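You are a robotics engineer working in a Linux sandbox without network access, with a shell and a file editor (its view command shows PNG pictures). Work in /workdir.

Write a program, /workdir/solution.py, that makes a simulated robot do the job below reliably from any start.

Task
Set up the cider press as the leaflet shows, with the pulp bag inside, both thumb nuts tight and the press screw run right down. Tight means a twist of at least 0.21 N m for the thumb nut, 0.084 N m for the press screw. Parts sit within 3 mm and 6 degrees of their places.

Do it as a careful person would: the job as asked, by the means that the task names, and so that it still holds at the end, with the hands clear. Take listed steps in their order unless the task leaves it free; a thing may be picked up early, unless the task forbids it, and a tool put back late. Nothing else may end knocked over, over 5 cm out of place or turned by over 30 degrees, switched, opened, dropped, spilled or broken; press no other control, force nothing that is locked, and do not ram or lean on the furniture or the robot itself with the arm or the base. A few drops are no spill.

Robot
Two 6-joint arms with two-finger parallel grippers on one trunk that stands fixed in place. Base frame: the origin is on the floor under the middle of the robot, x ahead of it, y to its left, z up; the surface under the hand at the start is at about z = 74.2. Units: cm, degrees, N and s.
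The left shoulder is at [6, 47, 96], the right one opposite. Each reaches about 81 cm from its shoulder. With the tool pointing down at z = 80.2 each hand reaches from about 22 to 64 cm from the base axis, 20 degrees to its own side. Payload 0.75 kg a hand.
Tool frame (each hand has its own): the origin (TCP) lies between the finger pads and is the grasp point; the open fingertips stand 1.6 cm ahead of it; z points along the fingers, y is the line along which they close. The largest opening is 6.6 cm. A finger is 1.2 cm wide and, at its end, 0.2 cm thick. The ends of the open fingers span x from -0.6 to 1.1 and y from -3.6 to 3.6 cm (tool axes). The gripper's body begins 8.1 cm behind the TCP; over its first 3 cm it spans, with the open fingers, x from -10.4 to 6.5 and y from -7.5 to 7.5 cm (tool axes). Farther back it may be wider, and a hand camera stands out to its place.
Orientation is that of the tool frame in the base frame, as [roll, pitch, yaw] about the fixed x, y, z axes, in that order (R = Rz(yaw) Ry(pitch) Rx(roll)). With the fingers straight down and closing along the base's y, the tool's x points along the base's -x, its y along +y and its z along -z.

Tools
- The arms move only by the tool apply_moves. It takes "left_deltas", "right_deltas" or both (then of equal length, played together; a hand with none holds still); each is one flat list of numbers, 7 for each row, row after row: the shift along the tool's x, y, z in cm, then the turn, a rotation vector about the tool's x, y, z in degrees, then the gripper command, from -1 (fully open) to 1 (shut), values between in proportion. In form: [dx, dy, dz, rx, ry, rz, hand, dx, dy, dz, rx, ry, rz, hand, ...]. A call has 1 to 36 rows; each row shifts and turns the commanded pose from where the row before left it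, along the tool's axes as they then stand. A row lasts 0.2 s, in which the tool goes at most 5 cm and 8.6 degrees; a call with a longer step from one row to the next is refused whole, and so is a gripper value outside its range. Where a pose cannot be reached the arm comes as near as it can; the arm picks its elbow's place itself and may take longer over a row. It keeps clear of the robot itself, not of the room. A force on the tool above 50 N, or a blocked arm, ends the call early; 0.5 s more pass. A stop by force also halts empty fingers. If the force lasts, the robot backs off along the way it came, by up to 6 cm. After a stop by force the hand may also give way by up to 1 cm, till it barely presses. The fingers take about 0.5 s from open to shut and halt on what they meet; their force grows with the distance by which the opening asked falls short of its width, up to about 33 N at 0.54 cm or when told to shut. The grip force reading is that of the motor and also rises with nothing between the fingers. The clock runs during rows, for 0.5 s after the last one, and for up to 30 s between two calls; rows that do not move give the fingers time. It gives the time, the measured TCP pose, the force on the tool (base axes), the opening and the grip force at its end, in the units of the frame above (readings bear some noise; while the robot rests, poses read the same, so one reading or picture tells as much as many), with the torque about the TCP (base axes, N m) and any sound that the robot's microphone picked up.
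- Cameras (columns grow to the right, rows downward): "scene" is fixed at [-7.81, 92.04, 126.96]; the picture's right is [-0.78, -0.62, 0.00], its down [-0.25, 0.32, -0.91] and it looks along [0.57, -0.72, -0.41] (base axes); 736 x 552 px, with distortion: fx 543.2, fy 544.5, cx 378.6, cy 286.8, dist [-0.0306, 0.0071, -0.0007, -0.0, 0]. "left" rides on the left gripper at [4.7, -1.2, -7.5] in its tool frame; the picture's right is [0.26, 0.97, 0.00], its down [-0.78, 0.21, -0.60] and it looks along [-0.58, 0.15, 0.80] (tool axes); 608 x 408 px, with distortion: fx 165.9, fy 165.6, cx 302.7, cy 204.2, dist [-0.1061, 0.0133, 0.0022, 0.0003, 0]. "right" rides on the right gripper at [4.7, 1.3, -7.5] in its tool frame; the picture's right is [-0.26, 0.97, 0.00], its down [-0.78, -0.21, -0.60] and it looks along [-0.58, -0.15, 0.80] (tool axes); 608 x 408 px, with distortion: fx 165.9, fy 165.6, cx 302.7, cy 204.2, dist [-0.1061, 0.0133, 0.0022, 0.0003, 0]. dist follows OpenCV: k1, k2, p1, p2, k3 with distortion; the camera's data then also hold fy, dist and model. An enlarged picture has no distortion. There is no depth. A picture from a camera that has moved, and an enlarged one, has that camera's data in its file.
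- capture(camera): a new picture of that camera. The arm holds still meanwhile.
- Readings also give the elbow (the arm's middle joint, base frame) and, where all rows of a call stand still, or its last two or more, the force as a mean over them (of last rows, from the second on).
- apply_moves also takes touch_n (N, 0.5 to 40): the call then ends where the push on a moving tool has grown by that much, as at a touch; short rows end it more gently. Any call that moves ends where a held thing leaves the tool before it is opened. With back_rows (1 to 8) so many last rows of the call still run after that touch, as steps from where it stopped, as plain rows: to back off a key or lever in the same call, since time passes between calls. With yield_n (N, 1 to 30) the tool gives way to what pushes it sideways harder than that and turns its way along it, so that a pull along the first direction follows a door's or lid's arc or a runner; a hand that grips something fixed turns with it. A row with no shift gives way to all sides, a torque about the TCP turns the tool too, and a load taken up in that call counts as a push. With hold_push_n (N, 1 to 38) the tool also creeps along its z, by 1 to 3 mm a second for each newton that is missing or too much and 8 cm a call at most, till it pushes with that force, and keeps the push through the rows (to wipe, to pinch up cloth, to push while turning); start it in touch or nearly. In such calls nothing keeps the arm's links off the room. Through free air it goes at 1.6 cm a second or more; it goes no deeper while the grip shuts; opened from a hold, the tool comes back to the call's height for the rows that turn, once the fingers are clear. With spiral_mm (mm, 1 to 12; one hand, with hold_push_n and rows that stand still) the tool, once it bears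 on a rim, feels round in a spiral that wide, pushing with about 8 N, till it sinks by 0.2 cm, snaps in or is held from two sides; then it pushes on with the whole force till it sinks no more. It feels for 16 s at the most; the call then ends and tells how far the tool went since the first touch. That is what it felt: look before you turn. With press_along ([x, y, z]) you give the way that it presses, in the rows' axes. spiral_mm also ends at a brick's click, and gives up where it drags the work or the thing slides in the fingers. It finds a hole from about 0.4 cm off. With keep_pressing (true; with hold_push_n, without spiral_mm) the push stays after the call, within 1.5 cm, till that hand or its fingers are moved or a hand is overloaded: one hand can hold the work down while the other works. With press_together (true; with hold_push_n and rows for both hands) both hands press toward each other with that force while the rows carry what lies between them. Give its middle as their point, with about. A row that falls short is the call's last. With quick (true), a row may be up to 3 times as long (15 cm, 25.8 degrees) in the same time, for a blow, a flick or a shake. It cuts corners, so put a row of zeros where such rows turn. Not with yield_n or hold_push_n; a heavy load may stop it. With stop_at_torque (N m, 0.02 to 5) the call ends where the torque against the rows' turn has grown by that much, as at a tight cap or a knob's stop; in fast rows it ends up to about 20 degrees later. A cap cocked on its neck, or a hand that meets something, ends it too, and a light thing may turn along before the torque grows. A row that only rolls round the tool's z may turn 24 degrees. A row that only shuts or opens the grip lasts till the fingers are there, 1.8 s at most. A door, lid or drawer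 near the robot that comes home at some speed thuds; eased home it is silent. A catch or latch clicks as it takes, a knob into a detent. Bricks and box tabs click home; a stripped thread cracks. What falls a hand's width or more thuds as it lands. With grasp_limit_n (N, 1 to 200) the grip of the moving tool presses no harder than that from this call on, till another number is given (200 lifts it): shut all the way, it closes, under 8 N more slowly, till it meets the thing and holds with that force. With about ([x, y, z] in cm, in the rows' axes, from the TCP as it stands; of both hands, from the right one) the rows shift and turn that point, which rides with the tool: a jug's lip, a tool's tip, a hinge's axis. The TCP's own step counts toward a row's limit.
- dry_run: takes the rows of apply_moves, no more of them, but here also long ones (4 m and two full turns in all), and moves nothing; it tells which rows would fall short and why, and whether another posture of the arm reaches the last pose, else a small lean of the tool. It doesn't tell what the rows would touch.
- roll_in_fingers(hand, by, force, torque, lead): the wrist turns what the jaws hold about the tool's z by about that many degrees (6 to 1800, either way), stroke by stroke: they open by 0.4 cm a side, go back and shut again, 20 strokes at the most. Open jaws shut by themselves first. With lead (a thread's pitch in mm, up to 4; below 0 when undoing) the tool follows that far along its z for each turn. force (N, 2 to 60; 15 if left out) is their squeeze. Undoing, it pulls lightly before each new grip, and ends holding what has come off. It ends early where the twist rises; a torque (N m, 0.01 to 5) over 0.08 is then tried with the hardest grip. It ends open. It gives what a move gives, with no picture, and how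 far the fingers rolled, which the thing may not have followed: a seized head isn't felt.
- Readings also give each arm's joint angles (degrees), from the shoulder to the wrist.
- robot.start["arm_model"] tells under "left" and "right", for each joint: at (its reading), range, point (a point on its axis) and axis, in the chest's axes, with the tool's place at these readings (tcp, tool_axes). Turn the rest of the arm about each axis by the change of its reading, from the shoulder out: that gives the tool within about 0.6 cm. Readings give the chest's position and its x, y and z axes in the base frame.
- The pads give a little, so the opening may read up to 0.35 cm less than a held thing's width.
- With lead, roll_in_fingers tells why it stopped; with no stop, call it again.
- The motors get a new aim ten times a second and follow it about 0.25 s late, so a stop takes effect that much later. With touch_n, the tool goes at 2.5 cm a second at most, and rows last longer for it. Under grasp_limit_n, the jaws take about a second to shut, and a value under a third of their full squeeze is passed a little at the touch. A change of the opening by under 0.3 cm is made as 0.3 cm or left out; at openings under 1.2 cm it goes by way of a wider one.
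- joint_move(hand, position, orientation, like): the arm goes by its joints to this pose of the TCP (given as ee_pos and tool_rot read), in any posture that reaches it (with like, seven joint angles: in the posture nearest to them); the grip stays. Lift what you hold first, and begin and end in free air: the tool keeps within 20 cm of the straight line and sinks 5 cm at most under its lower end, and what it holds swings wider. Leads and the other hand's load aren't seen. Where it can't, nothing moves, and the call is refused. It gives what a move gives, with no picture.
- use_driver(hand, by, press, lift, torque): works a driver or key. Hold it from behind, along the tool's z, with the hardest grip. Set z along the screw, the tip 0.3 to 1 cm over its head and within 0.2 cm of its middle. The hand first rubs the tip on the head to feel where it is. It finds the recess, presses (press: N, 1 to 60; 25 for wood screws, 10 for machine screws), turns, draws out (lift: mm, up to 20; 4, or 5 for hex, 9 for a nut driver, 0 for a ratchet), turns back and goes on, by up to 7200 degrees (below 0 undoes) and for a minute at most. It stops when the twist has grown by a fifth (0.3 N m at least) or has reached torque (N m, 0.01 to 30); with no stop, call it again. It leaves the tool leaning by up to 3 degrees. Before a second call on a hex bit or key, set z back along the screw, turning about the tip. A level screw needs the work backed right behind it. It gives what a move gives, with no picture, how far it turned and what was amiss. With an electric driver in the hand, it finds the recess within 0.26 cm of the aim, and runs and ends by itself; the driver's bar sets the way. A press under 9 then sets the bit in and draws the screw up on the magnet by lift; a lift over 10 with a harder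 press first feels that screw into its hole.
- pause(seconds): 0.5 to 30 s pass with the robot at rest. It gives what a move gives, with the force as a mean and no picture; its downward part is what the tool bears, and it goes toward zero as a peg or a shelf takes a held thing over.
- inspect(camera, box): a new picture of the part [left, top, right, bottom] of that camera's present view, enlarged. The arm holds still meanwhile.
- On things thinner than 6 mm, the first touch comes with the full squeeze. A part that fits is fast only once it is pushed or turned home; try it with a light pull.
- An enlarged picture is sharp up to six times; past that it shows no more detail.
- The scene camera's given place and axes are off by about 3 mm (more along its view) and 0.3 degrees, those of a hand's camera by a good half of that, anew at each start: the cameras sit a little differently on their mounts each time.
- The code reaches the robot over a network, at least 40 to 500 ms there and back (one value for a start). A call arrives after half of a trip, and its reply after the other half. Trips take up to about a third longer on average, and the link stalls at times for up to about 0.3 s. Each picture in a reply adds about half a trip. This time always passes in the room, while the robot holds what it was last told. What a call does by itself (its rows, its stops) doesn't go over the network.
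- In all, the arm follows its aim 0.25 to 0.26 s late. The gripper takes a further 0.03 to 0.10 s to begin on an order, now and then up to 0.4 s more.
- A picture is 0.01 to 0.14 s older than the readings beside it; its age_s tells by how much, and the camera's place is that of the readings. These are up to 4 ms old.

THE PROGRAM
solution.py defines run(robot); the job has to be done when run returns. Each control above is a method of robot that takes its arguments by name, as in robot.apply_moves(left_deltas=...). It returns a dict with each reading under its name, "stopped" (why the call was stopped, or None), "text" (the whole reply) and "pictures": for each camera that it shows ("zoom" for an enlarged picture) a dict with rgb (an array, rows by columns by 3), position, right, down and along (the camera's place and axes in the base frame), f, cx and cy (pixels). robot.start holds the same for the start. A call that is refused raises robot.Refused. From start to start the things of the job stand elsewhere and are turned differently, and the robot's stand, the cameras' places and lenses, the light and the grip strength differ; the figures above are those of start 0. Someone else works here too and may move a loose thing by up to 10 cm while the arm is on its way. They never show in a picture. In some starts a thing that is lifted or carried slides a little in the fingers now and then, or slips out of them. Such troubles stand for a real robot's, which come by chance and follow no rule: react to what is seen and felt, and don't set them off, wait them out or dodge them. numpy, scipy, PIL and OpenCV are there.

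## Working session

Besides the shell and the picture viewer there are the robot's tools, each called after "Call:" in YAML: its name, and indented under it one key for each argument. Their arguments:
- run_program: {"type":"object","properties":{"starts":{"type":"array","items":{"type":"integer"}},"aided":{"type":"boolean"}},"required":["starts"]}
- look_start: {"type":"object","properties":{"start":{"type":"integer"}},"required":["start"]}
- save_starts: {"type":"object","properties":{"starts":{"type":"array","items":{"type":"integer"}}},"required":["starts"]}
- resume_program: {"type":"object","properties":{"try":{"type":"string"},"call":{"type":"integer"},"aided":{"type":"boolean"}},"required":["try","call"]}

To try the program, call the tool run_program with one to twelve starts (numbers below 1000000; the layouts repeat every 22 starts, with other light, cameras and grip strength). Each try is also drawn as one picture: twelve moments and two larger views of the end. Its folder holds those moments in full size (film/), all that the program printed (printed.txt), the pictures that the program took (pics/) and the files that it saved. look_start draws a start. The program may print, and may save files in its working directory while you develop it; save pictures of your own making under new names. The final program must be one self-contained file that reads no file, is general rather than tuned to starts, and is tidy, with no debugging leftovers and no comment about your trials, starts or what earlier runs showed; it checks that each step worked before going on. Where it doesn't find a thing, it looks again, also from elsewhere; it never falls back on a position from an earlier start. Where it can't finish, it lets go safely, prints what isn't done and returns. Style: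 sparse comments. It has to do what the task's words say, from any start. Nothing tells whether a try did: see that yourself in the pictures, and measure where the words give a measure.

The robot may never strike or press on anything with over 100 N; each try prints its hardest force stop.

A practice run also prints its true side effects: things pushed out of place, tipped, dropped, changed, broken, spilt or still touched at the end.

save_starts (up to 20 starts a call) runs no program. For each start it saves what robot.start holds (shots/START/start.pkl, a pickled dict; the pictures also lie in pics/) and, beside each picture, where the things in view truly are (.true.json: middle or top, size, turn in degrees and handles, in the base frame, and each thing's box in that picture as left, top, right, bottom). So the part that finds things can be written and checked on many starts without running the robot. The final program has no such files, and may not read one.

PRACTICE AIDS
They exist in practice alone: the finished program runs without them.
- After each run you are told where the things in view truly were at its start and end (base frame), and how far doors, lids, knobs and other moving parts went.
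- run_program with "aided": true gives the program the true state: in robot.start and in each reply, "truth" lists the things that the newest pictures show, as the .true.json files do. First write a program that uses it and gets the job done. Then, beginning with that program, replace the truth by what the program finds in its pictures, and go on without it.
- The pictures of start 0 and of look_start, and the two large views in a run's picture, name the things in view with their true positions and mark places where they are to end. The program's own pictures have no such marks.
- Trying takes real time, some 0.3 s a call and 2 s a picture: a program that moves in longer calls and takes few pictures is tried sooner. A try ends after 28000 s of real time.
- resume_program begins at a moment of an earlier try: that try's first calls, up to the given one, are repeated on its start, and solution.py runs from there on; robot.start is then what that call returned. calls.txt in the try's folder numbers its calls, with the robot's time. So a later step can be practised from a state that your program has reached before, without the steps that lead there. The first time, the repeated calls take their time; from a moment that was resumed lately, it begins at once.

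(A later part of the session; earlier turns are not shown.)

```bash
cd /workdir; wc -l src/*.py; cat src/a_geom.py src/b_solid.py src/c_view.py
```

```text
    99 src/a_geom.py
   115 src/b_solid.py
   164 src/c_view.py
   132 src/d_parts.py
   192 src/e_belief.py
   274 src/f_arm.py
   192 src/g_find.py
   320 src/h_bench.py
   475 src/i_hands.py
   273 src/j_job.py
  2236 total
from itertools import product

import cv2
import numpy as np
from scipy.cluster.vq import kmeans2, vq
from scipy.linalg import block_diag, eigvalsh
from scipy.spatial import ConvexHull
from scipy.spatial.transform import Rotation

UP = np.array([0.0, 0.0, 1.0])
RAD = np.pi / 180


class Trouble(Exception):
    pass


class Dropped(Trouble):
    pass


# ---------------------------------------------------------------- geometry (cm, degrees)

def norm(v):
    return float(np.linalg.norm(v))


def unit(v):
    v = np.asarray(v, float)
    return v / max(norm(v), 1e-12)


def flat(v):
    return np.array([v[0], v[1], 0.0])


def turn(v):
    return cv2.Rodrigues(np.asarray(v, float) * RAD)[0]


def turn_of(R):
    return Rotation.from_matrix(R).as_rotvec() / RAD


def rz(a):
    return turn([0, 0, a])


def heading(v):
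    return float(np.arctan2(v[1], v[0]) / RAD)


def bearing(a):
    return np.array([np.cos(a * RAD), np.sin(a * RAD), 0.0])


def wrap(a, period=360):
    return (a + period / 2) % period - period / 2


def angle(a, b):
    return float(np.arccos(np.clip(unit(a) @ unit(b), -1, 1)) / RAD)


def frame(R=None, p=(0, 0, 0)):
    T = np.eye(4)
    if R is not None:
        T[:3, :3] = R
    T[:3, 3] = p
    return T


def shift(x=0.0, y=0.0, z=0.0):
    return frame(None, (x, y, z))


def moved(T, d):
    return frame(T[:3, :3], T[:3, 3] + d)


def inv(T):
    return frame(T[:3, :3].T, -T[:3, :3].T @ T[:3, 3])


def at(T, P):
    return np.asarray(P, float) @ T[:3, :3].T + T[:3, 3]


def nudge(T, d):
    return frame(turn(d[3:]) @ T[:3, :3], T[:3, 3] + d[:3])


def gap(A, B):
    return np.r_[B[:3, 3] - A[:3, 3], turn_of(B[:3, :3] @ A[:3, :3].T)]


def upright(R):
    u, _, vt = np.linalg.svd(R)
    return u @ vt


# ---------------------------------------------------------------- solids

NOTHING, DARK, HOLE, SHINY, STEEL, WOOD, RED, BRASS, CLOTH, RACK, UNKNOWN = range(11)
# Brightness rank of each material; the sign of an edge is trusted where ranks differ by 2 or more.
RANK = np.array([3, 1, -1, 3, np.nan, 2, 2, np.nan, 2.5, 1, np.nan])


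class Solid:
    """A convex solid with convex holes, given in its own frame T within a part."""

    def __init__(self, material, T=None, holes=(), traced=True, creases=False):
        self.material, self.holes, self.traced, self.creases = material, holes, traced, creases
        self.T = np.eye(4) if T is None else T
        self.back = inv(self.T)

    def cast(self, eye, D):
        t0, t1 = self.span(at(self.back, eye), D @ self.T[:3, :3])
        t0 = np.maximum(t0, 0)
        material = np.full(len(D), self.material)
        hit = np.flatnonzero(t0 < t1)
        for hole in self.holes if len(hit) else ():
            s0, s1 = hole.span(at(hole.back, eye), D[hit] @ hole.T[:3, :3])
            inside = (s0 <= t0[hit]) & (s1 > t0[hit])
            t0[hit[inside]] = s1[inside]
            material[hit[inside]] = hole.material
        return np.where(t0 < t1, t0, np.inf), material

    def distance(self, P):
        outside = self.beyond(at(self.back, P))
        return np.maximum(outside, -self.holes[0].distance(P)) if self.holes else outside


def plane_span(N, b, eye, D):
    rate = D @ N.T
    rate[np.abs(rate) < 1e-9] = 1e-9
    t = (b - N @ eye) / rate
    return np.where(rate < 0, t, -np.inf).max(1), np.where(rate > 0, t, np.inf).min(1)


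class Hull(Solid):
    def __init__(self, points, material, **kw):
        super().__init__(material, **kw)
        self.points = np.asarray(points, float)
        planes = np.unique(ConvexHull(self.points).equations.round(6), axis=0)
        self.N, self.b = planes[:, :3], -planes[:, 3]
        self.lines = []

    def span(self, eye, D):
        return plane_span(self.N, self.b, eye, D)

    def beyond(self, P):
        return (P @ self.N.T - self.b).max(1)

    def outline(self, eye):
        return self.lines


class Prism(Hull):
    def __init__(self, corners, z0, z1, material, **kw):
        low, high = (np.c_[corners, np.full(len(corners), z)] for z in (z0, z1))
        super().__init__(np.r_[low, high], material, **kw)
        self.lines = [np.array(pair) for A, B in ((high, np.roll(high, 1, 0)), (low, np.roll(low, 1, 0)), (low, high))
                      for pair in zip(A, B)]


def block(x, y, z0, z1, material, **kw):
    return Prism([(-x, -y), (x, -y), (x, y), (-x, y)], z0, z1, material, **kw)


def circle(r, n, z=0.0):
    a = np.arange(n) * 2 * np.pi / n
    return np.c_[r * np.cos(a), r * np.sin(a), np.full(n, z)]


class Rod(Solid):
    def __init__(self, r, z0, z1, material, **kw):
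        super().__init__(material, **kw)
        self.r, self.z0, self.z1 = r, z0, z1
        self.points = np.r_[circle(r, 12, z0), circle(r, 12, z1)]

    def span(self, eye, D):
        t0, t1 = plane_span(np.array([UP, -UP]), np.array([self.z1, -self.z0]), eye, D)
        a, b = (D[:, :2] ** 2).sum(1) + 1e-12, D[:, :2] @ eye[:2]
        root = b * b - a * (eye[:2] @ eye[:2] - self.r ** 2)
        half = np.sqrt(np.maximum(root, 0))
        return np.maximum(t0, (-b - half) / a), np.where(root > 0, np.minimum(t1, (-b + half) / a), -np.inf)

    def beyond(self, P):
        x, y, z = P.T
        return np.maximum(np.hypot(x, y) - self.r, np.maximum(z - self.z1, self.z0 - z))

    def outline(self, eye):
        lines = [np.r_[c, c[:1]] for c in (circle(self.r, 96, self.z1), circle(self.r, 96, self.z0))]
        d = norm(eye[:2])
        if self.z1 - self.z0 < 0.15:
            return lines[:1]
        if d > self.r:
            for side in (-1, 1):
                p = self.r * bearing(heading(eye) + side * np.arccos(self.r / d) / RAD)
                lines.append(np.array([p + self.z0 * UP, p + self.z1 * UP]))
        return lines


def first_hit(placed, eye, D):
    """Distance, material and owner of what each ray meets first among (solids, pose, scale)."""
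    near, material, owner = np.full(len(D), np.inf), np.full(len(D), NOTHING), np.full(len(D), -1)
    for k, (solids, T, scale) in enumerate(placed):
        e, d = at(inv(T), eye) / scale, D @ T[:3, :3] / scale
        for solid in solids:
            t, m = solid.cast(e, d)
            closer = t < near
            near[closer], material[closer], owner[closer] = t[closer], m[closer], k
    return near, material, owner


# ---------------------------------------------------------------- pictures

class View:
    """One picture; T is the camera's pose (right, down, along)."""

    def __init__(self, picture):
        self.rgb = picture["rgb"]
        self.f = np.array([picture["f"], picture.get("fy", picture["f"])], float)
        self.c = np.array([picture["cx"], picture["cy"]], float)
        self.dist = np.array(picture.get("dist", [0] * 5), float)
        self.T = frame(upright(np.c_[picture["right"], picture["down"], picture["along"]]), picture["position"])
        self.size = np.array(self.rgb.shape[1::-1])
        smooth = cv2.GaussianBlur(self.rgb.astype(np.float32), (0, 0), 0.7)
        self.gx, self.gy = cv2.Sobel(smooth, -1, 1, 0, scale=0.125), cv2.Sobel(smooth, -1, 0, 1, scale=0.125)
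        self.maps = {}

    def project(self, P):
        Q = (np.asarray(P, float) - self.T[:3, 3]) @ self.T[:3, :3]
        z = np.maximum(Q[..., 2], 0.05)
        x, y = Q[..., 0] / z, Q[..., 1] / z
        r2 = np.minimum(x * x + y * y, 30)
        k1, k2, p1, p2, _ = self.dist
        k = 1 + r2 * (k1 + r2 * k2)
        return np.stack([x * k + 2 * p1 * x * y + p2 * (r2 + 2 * x * x),
                         y * k + p1 * (r2 + 2 * y * y) + 2 * p2 * x * y], -1) * self.f + self.c

    def slopes(self, P):
        uv = self.project(P)
        return uv, np.stack([(self.project(P + 1e-4 * e) - uv) * 1e4 for e in np.eye(3)], -1)

    def rays(self, uv):
        K = np.array([[self.f[0], 0, self.c[0]], [0, self.f[1], self.c[1]], [0, 0, 1]])
        xy = cv2.undistortPointsIter(np.asarray(uv, float).reshape(-1, 1, 2), K, self.dist, None, None, (3, 30, 1e-6))
        D = np.c_[xy[:, 0], np.ones(len(xy))] @ self.T[:3, :3].T
        return D / np.linalg.norm(D, axis=1)[:, None]

    def on_level(self, uv, z):
        D = self.rays(uv)
        return self.T[:3, 3] + D * ((z - self.T[2, 3]) / np.minimum(D[:, 2], -1e-3))[:, None]

    def inside(self, uv, margin=3):
        return np.all((uv > margin) & (uv < self.size - 1 - margin), -1)

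    @staticmethod
    def sample(image, uv):
        grid = np.asarray(uv, np.float32)
        out = cv2.remap(image, grid.reshape(len(grid), -1, 2), None, cv2.INTER_LINEAR, borderMode=cv2.BORDER_CONSTANT)
        return out.reshape(grid.shape[:-1] + image.shape[2:])

    @staticmethod
    def response(gx, gy, nx, ny, sign):
        across, along = gx * nx + gy * ny, gy * nx - gx * ny
        mean = np.full(3, 1 / 3, np.float32)
        size = np.sqrt(across ** 2 @ mean) - 0.8 * np.sqrt(along ** 2 @ mean)
        return np.where(sign * (across @ mean) >= 0, np.maximum(size, 0), 0)

    def edge_map(self, direction, sign, slack, mask=1):
        """How well an edge with its normal in one of 16 directions is matched near each pixel."""
        if sign < 0:
            direction, sign = direction + 8, 1
        key = (direction % (16 if sign else 8), sign, slack)
        if key not in self.maps:
            n = bearing(22.5 * key[0]).astype(np.float32)
            r = self.response(self.gx, self.gy, n[0], n[1], sign)
            r = cv2.dilate(mask * r / (r + 5), cv2.getStructuringElement(cv2.MORPH_ELLIPSE, (2 * slack + 1,) * 2))
            self.maps[key] = cv2.GaussianBlur(r, (0, 0), 0.4 + 0.5 * slack)
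        return self.maps[key]


class Trace:
    """Points on the visible edges of placed[index], as the view should show them."""

    def __init__(self, view, placed, index, spacing=4.0):
        solids, T, scale = placed[index]
        eye = view.T[:3, 3]
        local_eye = at(inv(T), eye) / scale
        points, tangents, line_ids, creases = [], [], [], []
        for solid in [s for top in solids for s in (top, *top.holes) if s.traced]:
            for line in solid.outline(at(solid.back, local_eye)):
                line = at(solid.T, line)
                run = np.r_[0, np.cumsum(np.linalg.norm(np.diff(line, axis=0), axis=1))]
                depth = max(np.linalg.norm(line - local_eye, axis=1).mean(), 4)
                n = int(np.clip(run[-1] * view.f[0] / depth / spacing, 1, 40 if len(line) == 2 else 120))
                s = (np.arange(n) + 0.5) / n * run[-1]
                points.append(np.stack([np.interp(s, run, line[:, k]) for k in range(3)], 1))
                tangents.append(np.diff(line, axis=0)[np.searchsorted(run, s) - 1])
                line_ids.append(len(points) * 8 + (np.zeros(n, int) if len(line) == 2 else np.arange(n) * 4 // n))
                creases.append(np.full(n, solid.creases))
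        p, t, line_id, crease = (np.concatenate(a) for a in (points, tangents, line_ids, creases))
        P = at(T, p * scale)
        uv, J = view.slopes(P)
        t = t @ T[:3, :3].T
        along = np.einsum("nij,nj->ni", J, t / np.linalg.norm(t, axis=1)[:, None])
        length = np.linalg.norm(along, axis=1) + 1e-9
        normal = np.c_[along[:, 1], -along[:, 0]] / length[:, None]
        far = np.linalg.norm(P - eye, axis=1)
        keep = view.inside(uv) & ((P - eye) @ view.T[:3, 2] > 0.42 * far) & (length > 0.15 * view.f[0] / far)
        p, P, uv, normal, far, line_id, crease = (a[keep] for a in (p, P, uv, normal, far, line_id, crease))
        sign = np.zeros(len(p))
        keep = np.zeros(len(p), bool)
        sides = np.zeros((2, len(p)), int)
        if len(p):
            D = np.r_[(P - eye) / far[:, None], view.rays(np.r_[uv + 1.2 * normal, uv - 1.2 * normal])]
            near, material, _ = (a.reshape(3, -1) for a in first_hit(placed, eye, D))
            sides = material[1:]
            with np.errstate(invalid="ignore"):
                step = RANK[sides[0]] - RANK[sides[1]]
                sign = np.where(np.abs(step) >= 2, np.sign(step), 0)
                jump = np.abs(near[1] - near[2]) > 1.5
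            keep = (near[0] > far - 0.12) & ((sides != UNKNOWN) | (near[1:] > far + 2.5)).all(0)
            keep &= (sides[0] != sides[1]) | crease | (jump & (sides[0] == WOOD))
        self.view = view
        self.p, self.uv, self.normal, self.far, self.sign, self.line = (
            a[keep] for a in (p, uv, normal, far, sign, line_id))
        self.sides = sides[:, keep]

    def __len__(self):
        return len(self.p)

    def best_shift(self, spread, slack):
        """The shift in pixels, likely under the covariance spread, that lays the points best on edges."""
        reach = int(min(3.5 * np.sqrt(spread.diagonal().max()), 200)) + 2
        score = np.zeros((2 * reach + 1,) * 2, np.float32)
        w, h = self.view.size
        picks = range(0, len(self), max(1, len(self) // 200))
        for i in picks:
            m = self.view.edge_map(int(round(heading(self.normal[i]) / 22.5)), int(self.sign[i]), slack)
            u, v = np.round(self.uv[i]).astype(int) - reach
            u0, v0, u1, v1 = max(u, 0), max(v, 0), min(u + 2 * reach + 1, w), min(v + 2 * reach + 1, h)
            score[v0 - v:v1 - v, u0 - u:u1 - u] += m[v0:v1, u0:u1]
        shifts = np.mgrid[-reach:reach + 1, -reach:reach + 1][::-1].reshape(2, -1).T
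        unlikely = (shifts @ np.linalg.inv(spread + np.eye(2)) * shifts).sum(1)
        return shifts[np.argmax(score.ravel() / len(picks) - 0.008 * unlikely)].astype(float)

    def search(self, reach):
        """The four strongest edges across each point: their offsets and strengths."""
        offsets = np.arange(-reach, reach + 0.25, 0.5)
        grid = self.uv[:, None] + offsets[:, None] * self.normal[:, None]
        side = np.c_[-self.normal[:, 1], self.normal[:, 0]][:, None]
        gx, gy = (sum(self.view.sample(g, grid + k * side) for k in (-1.3, 0, 1.3)) / 3
                  for g in (self.view.gx, self.view.gy))
        r = self.view.response(gx, gy, self.normal[:, 0, None, None], self.normal[:, 1, None, None], self.sign[:, None])
        a, b, c = r[:, :-2], r[:, 1:-1], r[:, 2:]
        peak = np.where((b >= a) & (b > c) & (b > 1.2), b, 0)
        place = offsets[1:-1] + 0.25 * (a - c) / np.minimum(a - 2 * b + c, -1e-6)
        order = np.argsort(-peak, 1)[:, :4]
        self.strength = np.take_along_axis(peak, order, 1)
        self.offset = np.where(self.strength > 0, np.take_along_axis(place, order, 1), 1e3)

    def misses(self, uv, sigma):
        """For points now seen at uv: the way to the likeliest edge, and how far to trust it."""
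        d = self.offset - ((uv - self.uv) * self.normal).sum(1)[:, None]
        merit = self.strength / (self.strength + 6) * np.exp(-0.5 * np.minimum((d / sigma) ** 2, 60))
        k = merit.argmax(1)[:, None]
        return np.take_along_axis(d, k, 1)[:, 0], np.take_along_axis(merit, k, 1)[:, 0]

    def share(self, uv, sigma):
        """The share of the points that lie on edges; less if those facing one way do not."""
        found = self.normal[self.misses(uv, sigma)[1] > 0.2]
        share = len(found) / len(self)
        worst = eigvalsh(found.T @ found + 4 * share * np.eye(2), self.normal.T @ self.normal + 4 * np.eye(2))[0]
        return min(share, worst + 0.2)
```

```bash
cd /workdir; cat src/d_parts.py src/e_belief.py
```

```text
# ---------------------------------------------------------------- the kit, for a beam 26 cm long

POST, POST_TOP, STUD_TOP, RING, RING_TOP, POCKET_FLOOR = 11.11, 16.0, 18.72, 5.327, 4.76, 2.62
STAVE_LENGTH, HOOP_HEIGHT, PLATE_HEIGHT, BEAM_HEIGHT, NUT_HEIGHT, SCREW_LENGTH = 11.55, 1.86, 2.77, 1.5, 1.35, 9.6
POCKETS = [frame(rz(108 + 36 * k), RING * bearing(18 + 36 * k)) for k in range(10)]
SLOTS = [shift(5.4 * (k // 2 - 2), 3.84 * (-1) ** k, 1.0) for k in range(10)]


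def base_solids():
    def wall(z0, z1, material, mouths=(), **kw):
        inner = Prism(circle(4.704, 10)[:, :2], z0 - 1, z1 + 1, DARK, traced=False)
        return Prism(circle(6.515, 10)[:, :2], z0, z1, material, holes=[inner, *mouths], **kw)

    throat = RING_TOP - 0.22
    funnel = [(a * (1.293 + e), b * (0.517 + e), throat + e) for a in (-1, 1) for b in (-1, 1) for e in (-0.01, 0.24)]
    top = wall(throat, RING_TOP, SHINY, [Hull(funnel, SHINY, T=T, traced=False) for T in POCKETS])
    top.lines = top.lines[:10] + Prism(circle(4.704, 10)[:, :2], 0, RING_TOP, DARK).lines[:10]
    top.lines += [at(T, line) for T in POCKETS for line in block(1.293, 0.517, 0, throat, HOLE).lines[:4]]
    solids = [top, wall(2, throat, DARK, traced=False),
              Rod(9.293, 3.87, 3.97, DARK, holes=[Rod(9.04, 0, 9, DARK, traced=False)]),
              Rod(9.1, 1.9, 3.87, DARK, holes=[Rod(8.9, 2.3, 9, DARK, traced=False)], traced=False),
              Rod(8.0, 0, 2, DARK, traced=False), block(13.0, 2.257, 0, 1.66, DARK)]
    for side in (-1, 1):
        T = shift(side * POST)
        solids += [Rod(0.677, 2.4, POST_TOP, STEEL, T=T), Rod(0.389, POST_TOP, STUD_TOP, STEEL, T=T),
                   Rod(1.1, 1.66, 2.4, DARK, T=T, traced=False),
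                   block(1.3, 1.2, 2.1, 3.8, UNKNOWN, T=shift(y=side * 10.2), traced=False)]
    return solids


def stave_solids():
    shaft, core = block(1.252, 0.482, 0.22, STAVE_LENGTH - 0.22, WOOD), block(1.13, 0.355, 0, STAVE_LENGTH, WOOD)
    stave = Hull(np.r_[shaft.points, core.points], WOOD, creases=True)
    stave.lines = shaft.lines + core.lines[:8]
    return [stave]


def rack_solids():
    return [block(13.45, 6.0, 0, 1.03, RACK)] + [block(13.45, 1.22, 1.03, 2.6, RACK, T=shift(y=y)) for y in (-3.84, 3.84)]


def hoop_solids():
    flange = HOOP_HEIGHT - 0.23
    return [Rod(6.45, flange, HOOP_HEIGHT, STEEL, holes=[Rod(4.85, flange - 0.001, HOOP_HEIGHT + 0.001, STEEL)]),
            Rod(6.45, 0, flange, STEEL, holes=[Rod(6.2, -1, 9, HOLE, traced=False)])]


def bag_solids():
    return [Rod(4.24, 0.4, 8.65, CLOTH), Rod(3.97, 8.65, 9.6, CLOTH), Rod(0.92, 10.25, 10.72, RED),
            Rod(0.78, 9.6, 11.6, CLOTH, traced=False), Rod(1.1, 11.6, 11.87, CLOTH)]


def plate_solids():
    return [Rod(4.63, 0, 0.77, DARK, creases=True), Rod(2.2, 0.77, 2.6, DARK, creases=True),
            Rod(2.03, 2.6, PLATE_HEIGHT, DARK, creases=True)]


def beam_solids():
    holes = [Rod(0.455, -0.001, BEAM_HEIGHT + 0.001, HOLE, T=shift(x)) for x in (-POST, POST)]
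    bore = [Rod(0.72, BEAM_HEIGHT, 1.64, HOLE), Rod(0.92, 1.64, 1.841, BRASS, traced=False)]
    return [block(13.0, 1.459, 0, BEAM_HEIGHT, RED, holes=holes, creases=True),
            Rod(1.33, BEAM_HEIGHT, 1.84, BRASS, holes=bore)]


def nut_solids():
    return [Rod(1.355, 1.25, NUT_HEIGHT, BRASS, holes=[Rod(0.414, 1.249, NUT_HEIGHT + 0.001, HOLE)], creases=True),
            Rod(1.42, 0.1, 1.25, BRASS, holes=[Rod(0.414, 0, 2, HOLE, traced=False)])]


def screw_solids():
    return [Rod(1.34, -1.01, 1.01, RED, creases=True), Rod(1.155, -1.2, 1.2, RED, creases=True),
            Rod(0.6, -SCREW_LENGTH, -1.2, STEEL), Rod(0.385, -4.27, 4.27, STEEL, T=frame(turn([0, 90, 0])))]


def holder_solids():
    return [block(3.21, 3.21, 0, 3.73, RACK, holes=[Rod(0.71, 3.6, 3.731, HOLE)])]


def finger_solids(opening):
    return [Hull((FINGER + [0, opening / 2, 0]) * [1, side, 1], UNKNOWN, traced=False) for side in (1, -1)]


def body_solids():
    far = [(-10.4, -9.6), (-11.6, -12.5), (-7.7, -14.5), (-6.35, -11.4), (-2, -12), (-2, -15)]
    near = [(6.5, -8.5), (5.5, -6.9), (3, -8.5), (3, -11)]
    cameras = [Hull([(x, y, z) for x, z in corners for y in (-2.6, 2.6)], UNKNOWN) for corners in (far, near)]
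    return [block(3, 7.5, -11, -7.95, UNKNOWN), block(3, 4, -22, -11, UNKNOWN)] + cameras


def cloud(solids, spacing=1.0):
    """Points spread through the solids, their corners among them."""
    points = []
    for solid in solids:
        P = at(solid.T, solid.points)
        i, j = np.triu_indices(len(P), 1)
        points += [P] + [P[i] + (P[j] - P[i]) * t for t in np.arange(1, 12) / 12]
    P = np.concatenate(points)
    return P[np.unique(np.c_[np.round(P / spacing), P[:, 1] < 0], axis=0, return_index=True)[1]]


def skin(solids, count):
    """Points spread over the surface of the solids, with its normals and materials there."""
    def depths(P):
        return np.array([solid.distance(P) for solid in solids])

    corners = cloud(solids)
    P = np.random.default_rng(0).uniform(corners.min(0) - 0.2, corners.max(0) + 0.2, (80000, 3))
    P = P[np.abs(depths(P).min(0) + 0.03) < 0.03]
    N = np.transpose([depths(P + 1e-4 * e).min(0) - depths(P).min(0) for e in np.eye(3)]) * 1e4
    picks = vq(kmeans2(np.c_[P, 2 * N], np.c_[P, 2 * N][:count], minit="matrix")[0], np.c_[P, 2 * N])[0]
    return P[picks], N[picks], [solids[k].material for k in depths(P[picks]).argmin(0)]


def lying(x, y=0, spin=0, height=0.0):
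    return frame(turn([x, y, 0]) @ rz(spin), height * UP)


# The ways in which a part may rest on the table, the usual one first.
RESTS = {"stave": [lying(90, height=0.48), lying(0, 90, height=1.25), lying(0)],
         "hoop": [lying(0), lying(180, height=HOOP_HEIGHT)],
         "bag": [lying(0), lying(90, height=4.24)],
         "plate": [lying(0), lying(90, height=4.63), lying(180, height=PLATE_HEIGHT)],
         "beam": [lying(0), lying(90, height=1.46), lying(180, height=1.84)],
         "nut": [lying(0), lying(90, height=1.42)],
         "screw": [lying(85, height=1.34)]}
FINGER = np.array([(x, y, z) for xs, ys, z in (((-0.45, 0.9), (0.04, 0.3), 1.65), ((-2.6, 2.9), (0.6, 2.4), -4.6),
                                               ((-2.8, 2.9), (0.7, 2.6), -5.6), ((-2, 2.1), (0.8, 2.8), -8))
                   for x in xs for y in ys])
BODY, OPEN_FINGERS = body_solids(), finger_solids(3)
FINGER_CLOUD, BODY_CLOUD = cloud(finger_solids(0)[:1]), cloud(BODY, 1.5)


# ---------------------------------------------------------------- what is known

def twists(R, p):
    """Twists about the origin for shifts along the columns of R and turns about them through p."""
    return np.block([[R, np.cross(p, R.T).T * RAD], [np.zeros((3, 3)), R]])


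class Belief:
    """A Kalman filter over the arms' errors, the table's height, the kit's scale and the parts' poses."""

    def __init__(self, table):
        self.x, self.P = np.array([table, 1.0]), np.diag([0.8, 0.04]) ** 2
        self.parts, self.arms = [], []

    table = property(lambda self: self.x[0])
    scale = property(lambda self: self.x[1])
    known = property(lambda self: [part for part in self.parts if part.known and getattr(part.parent, "known", True)])

    def grow(self, sigma):
        slot = slice(len(self.x), len(self.x) + len(sigma))
        self.x, self.P = np.pad(self.x, (0, len(sigma))), np.pad(self.P, (0, len(sigma)))
        self.fade(slot, 0, sigma)
        return slot

    def fade(self, slot, keep, sigma):
        self.x[slot] *= keep
        self.P[slot] *= keep
        self.P[:, slot] *= keep
        self.P[slot, slot] += np.diag(np.square(sigma)) * (1 - keep ** 2)

    def placed(self, arm):
        others = [other for other in self.arms if other is not arm]
        return ([(part.solids, part.pose(), self.scale) for part in self.known]
                + [(arm.jaws() + BODY[:1], arm.pose(), 1)] + [(other.jaws() + BODY, other.pose(), 1) for other in others])

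    def trace(self, arm, view, parts):
        view.T = arm.camera()
        placed = self.placed(arm)
        traces = {part: Trace(view, placed, self.known.index(part)) for part in parts}
        return {part: trace for part, trace in traces.items() if len(trace) >= 8}

    def slopes(self, arm, part, trace):
        """The trace's pixels, their slopes in a shift, a turn and the scale, and those seven's in the state."""
        T = part.pose()
        P = at(T, trace.p * self.scale)
        uv, J = trace.view.slopes(P)
        middle = P.mean(0)
        spin = np.cross((P - middle)[:, None], J) * RAD
        growth = J @ (P - T[:3, 3])[:, :, None] / self.scale
        G = twists(np.eye(3), -middle) @ (part.twist() - arm.camera_twist())
        return uv, np.concatenate([J, spin, growth], 2), np.r_[G, np.eye(1, len(self.x), 1)]

    def solve(self, prior, terms):
        G = np.concatenate([G for G, _, _ in terms])
        H = block_diag(*[H for _, H, _ in terms])
        b = np.concatenate([b for _, _, b in terms])
        gain = self.P @ G.T @ np.linalg.inv(np.eye(len(G)) + H @ G @ self.P @ G.T)
        self.x = prior + gain @ (b + H @ G @ (self.x - prior))
        return self.P - gain @ H @ G @ self.P

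    def align(self, arm, view, traces, prior):
        """Shifts each part bodily onto its edges; gives the pixels that its points may still be off."""
        terms, left = [], 1.0
        for part, trace in traces.items():
            _, J, G = self.slopes(arm, part, trace)
            C, mean = G @ self.P @ G.T, J.mean(0)
            rest = np.sqrt(np.einsum("nij,jk,nik->", J - mean, C, J - mean) / len(J) / 2)
            found = trace.best_shift(mean @ C @ mean.T, int(np.clip(0.7 * rest, 1, 6)))
            terms.append((G, mean.T @ mean, mean.T @ found))
            left = max(left, rest)
        self.solve(prior, terms)
        return min(left, 8)

    def term(self, arm, part, trace, sigma):
        uv, J, G = self.slopes(arm, part, trace)
        miss, merit = trace.misses(uv, sigma)
        A = np.einsum("ni,nij->nj", trace.normal, J)
        _, line, count = np.unique(trace.line, return_inverse=True, return_counts=True)
        noise = 0.3 ** 2 + (0.012 * trace.view.f[0] / trace.far) ** 2
        weight = merit / noise / (1 + count[line] / 4)
        H, b = A.T @ (A * weight[:, None]), A.T @ (miss * weight)
        sight = unit(at(part.pose(), trace.p.mean(0)) - trace.view.T[:3, 3])
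        floor = block_diag(0.02 ** 2 * np.eye(3) + 0.12 ** 2 * np.outer(sight, sight), 0.25 ** 2 * np.eye(3), 0.002 ** 2)
        limit = np.linalg.inv(np.eye(7) + H @ floor)
        return G, limit @ H, limit @ b

    def observe(self, arm, view, parts, needed=0.4):
        """Fits the parts to the picture; gives for each the share of its edges that were found."""
        prior, shares = self.x.copy(), dict.fromkeys(parts, 0.0)
        traces = self.trace(arm, view, parts)
        if not traces:
            return shares
        fine = 0.7 + 0.025 * view.f[0] / min(trace.far.mean() for trace in traces.values())
        rough = max(self.align(arm, view, traces, prior), 1.5 * fine)
        for sigmas in ([rough] * 2 + [np.sqrt(rough * fine)] * 3, [1.3 * fine] * 2 + [fine] * 2):
            traces = self.trace(arm, view, parts)
            for trace in traces.values():
                trace.search(int(2.5 * sigmas[0]) + 2)
            for sigma in sigmas if traces else ():
                view.T = arm.camera()
                P = self.solve(prior, [self.term(arm, part, trace, sigma) for part, trace in traces.items()])
        view.T = arm.camera()
        for part, trace in traces.items():
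            shares[part] = trace.share(view.project(at(part.pose(), trace.p * self.scale)), fine)
        found = [part for part in traces if shares[part] >= needed]
        if found and len(found) == len(traces):
            self.P = (P + P.T) / 2
            return shares
        self.x = prior
        return {**shares, **self.observe(arm, view, found, needed)}

    def best_fit(self, arm, view, parts, slot, guesses):
        """Fits the parts from several changes to the slot, or to its last angle, and keeps the best fit."""
        x, P = self.x, self.P
        best = (0.39, x, P)
        for guess in guesses:
            self.x, self.P = x.copy(), P.copy()
            self.x[slot][-np.size(guess):] += guess
            best = max(best, (self.observe(arm, view, parts)[parts[0]], self.x, self.P), key=lambda fit: fit[0])
            if best[0] > 0.85:
                break
        share, self.x, self.P = best
        return share


class Part:
    """A thing whose pose is held against its parent: a hand, another part or, for None, the table."""

    def __init__(self, belief, name, solids, level=0.0, period=0, two_ended=False, heavy=False):
        self.belief, self.name, self.solids = belief, name, solids
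        self.level, self.period, self.two_ended, self.heavy = level, period, two_ended, heavy
        self.points = cloud(solids)
        self.slot = belief.grow(np.zeros(6))
        self.parent, self.start, self.known = None, np.eye(4), False
        belief.parts.append(self)

    def put(self, parent, T, sigma):
        self.parent, self.start, self.known = parent, T, True
        self.belief.fade(self.slot, 0, np.zeros(6))
        self.doubt(sigma)

    def doubt(self, sigma):
        """Widens the pose's spread; in a hand, the part turns about the fingers."""
        A = twists(np.eye(3), -self.start[:3, 3] * (self.parent in self.belief.arms))
        self.belief.P[self.slot, self.slot] += A @ np.diag(np.square(sigma)) @ A.T

    def rests(self):
        return [self.sized(rest) for rest in RESTS.get(self.name, [np.eye(4)])]

    def likes(self, step=0):
        """Turns that leave the part looking the same, or turns about its axis by this step."""
        ends = [np.eye(4)] + [self.sized(lying(180, height=self.level))] * self.two_ended
        return [end @ frame(rz(a)) for end in ends for a in range(0, 360, step or self.period or 20)]

    def relabel(self, like):
        self.start = self.local() @ like
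        self.belief.x[self.slot] = 0

    def local(self):
        return nudge(self.start, self.belief.x[self.slot])

    def ground(self):
        return shift(z=self.belief.table) if self.parent is None else self.parent.pose()

    def pose(self):
        return self.ground() @ self.local()

    def twist(self):
        if self.parent is None:
            J = np.zeros((6, len(self.belief.x)))
            J[2, 0] = 1
        else:
            J = self.parent.twist()
        J[:, self.slot] = twists(self.ground()[:3, :3], self.pose()[:3, 3])
        return J

    def sized(self, T):
        return frame(T[:3, :3], T[:3, 3] * self.belief.scale)

    def point(self, x=0.0, y=0.0, z=0.0):
        return at(self.pose(), np.array([x, y, z]) * self.belief.scale)

    def body(self, T=None):
        return at(self.pose() if T is None else T, self.points * self.belief.scale)

    def distance(self, P, T=None):
        local = at(inv(self.pose() if T is None else T), P) / self.belief.scale
        box = np.maximum(local - self.points.max(0), self.points.min(0) - local).max(1)
        near = local[box < 5]
        return self.belief.scale * (min(solid.distance(near).min() for solid in self.solids) if len(near) else box.min())
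```

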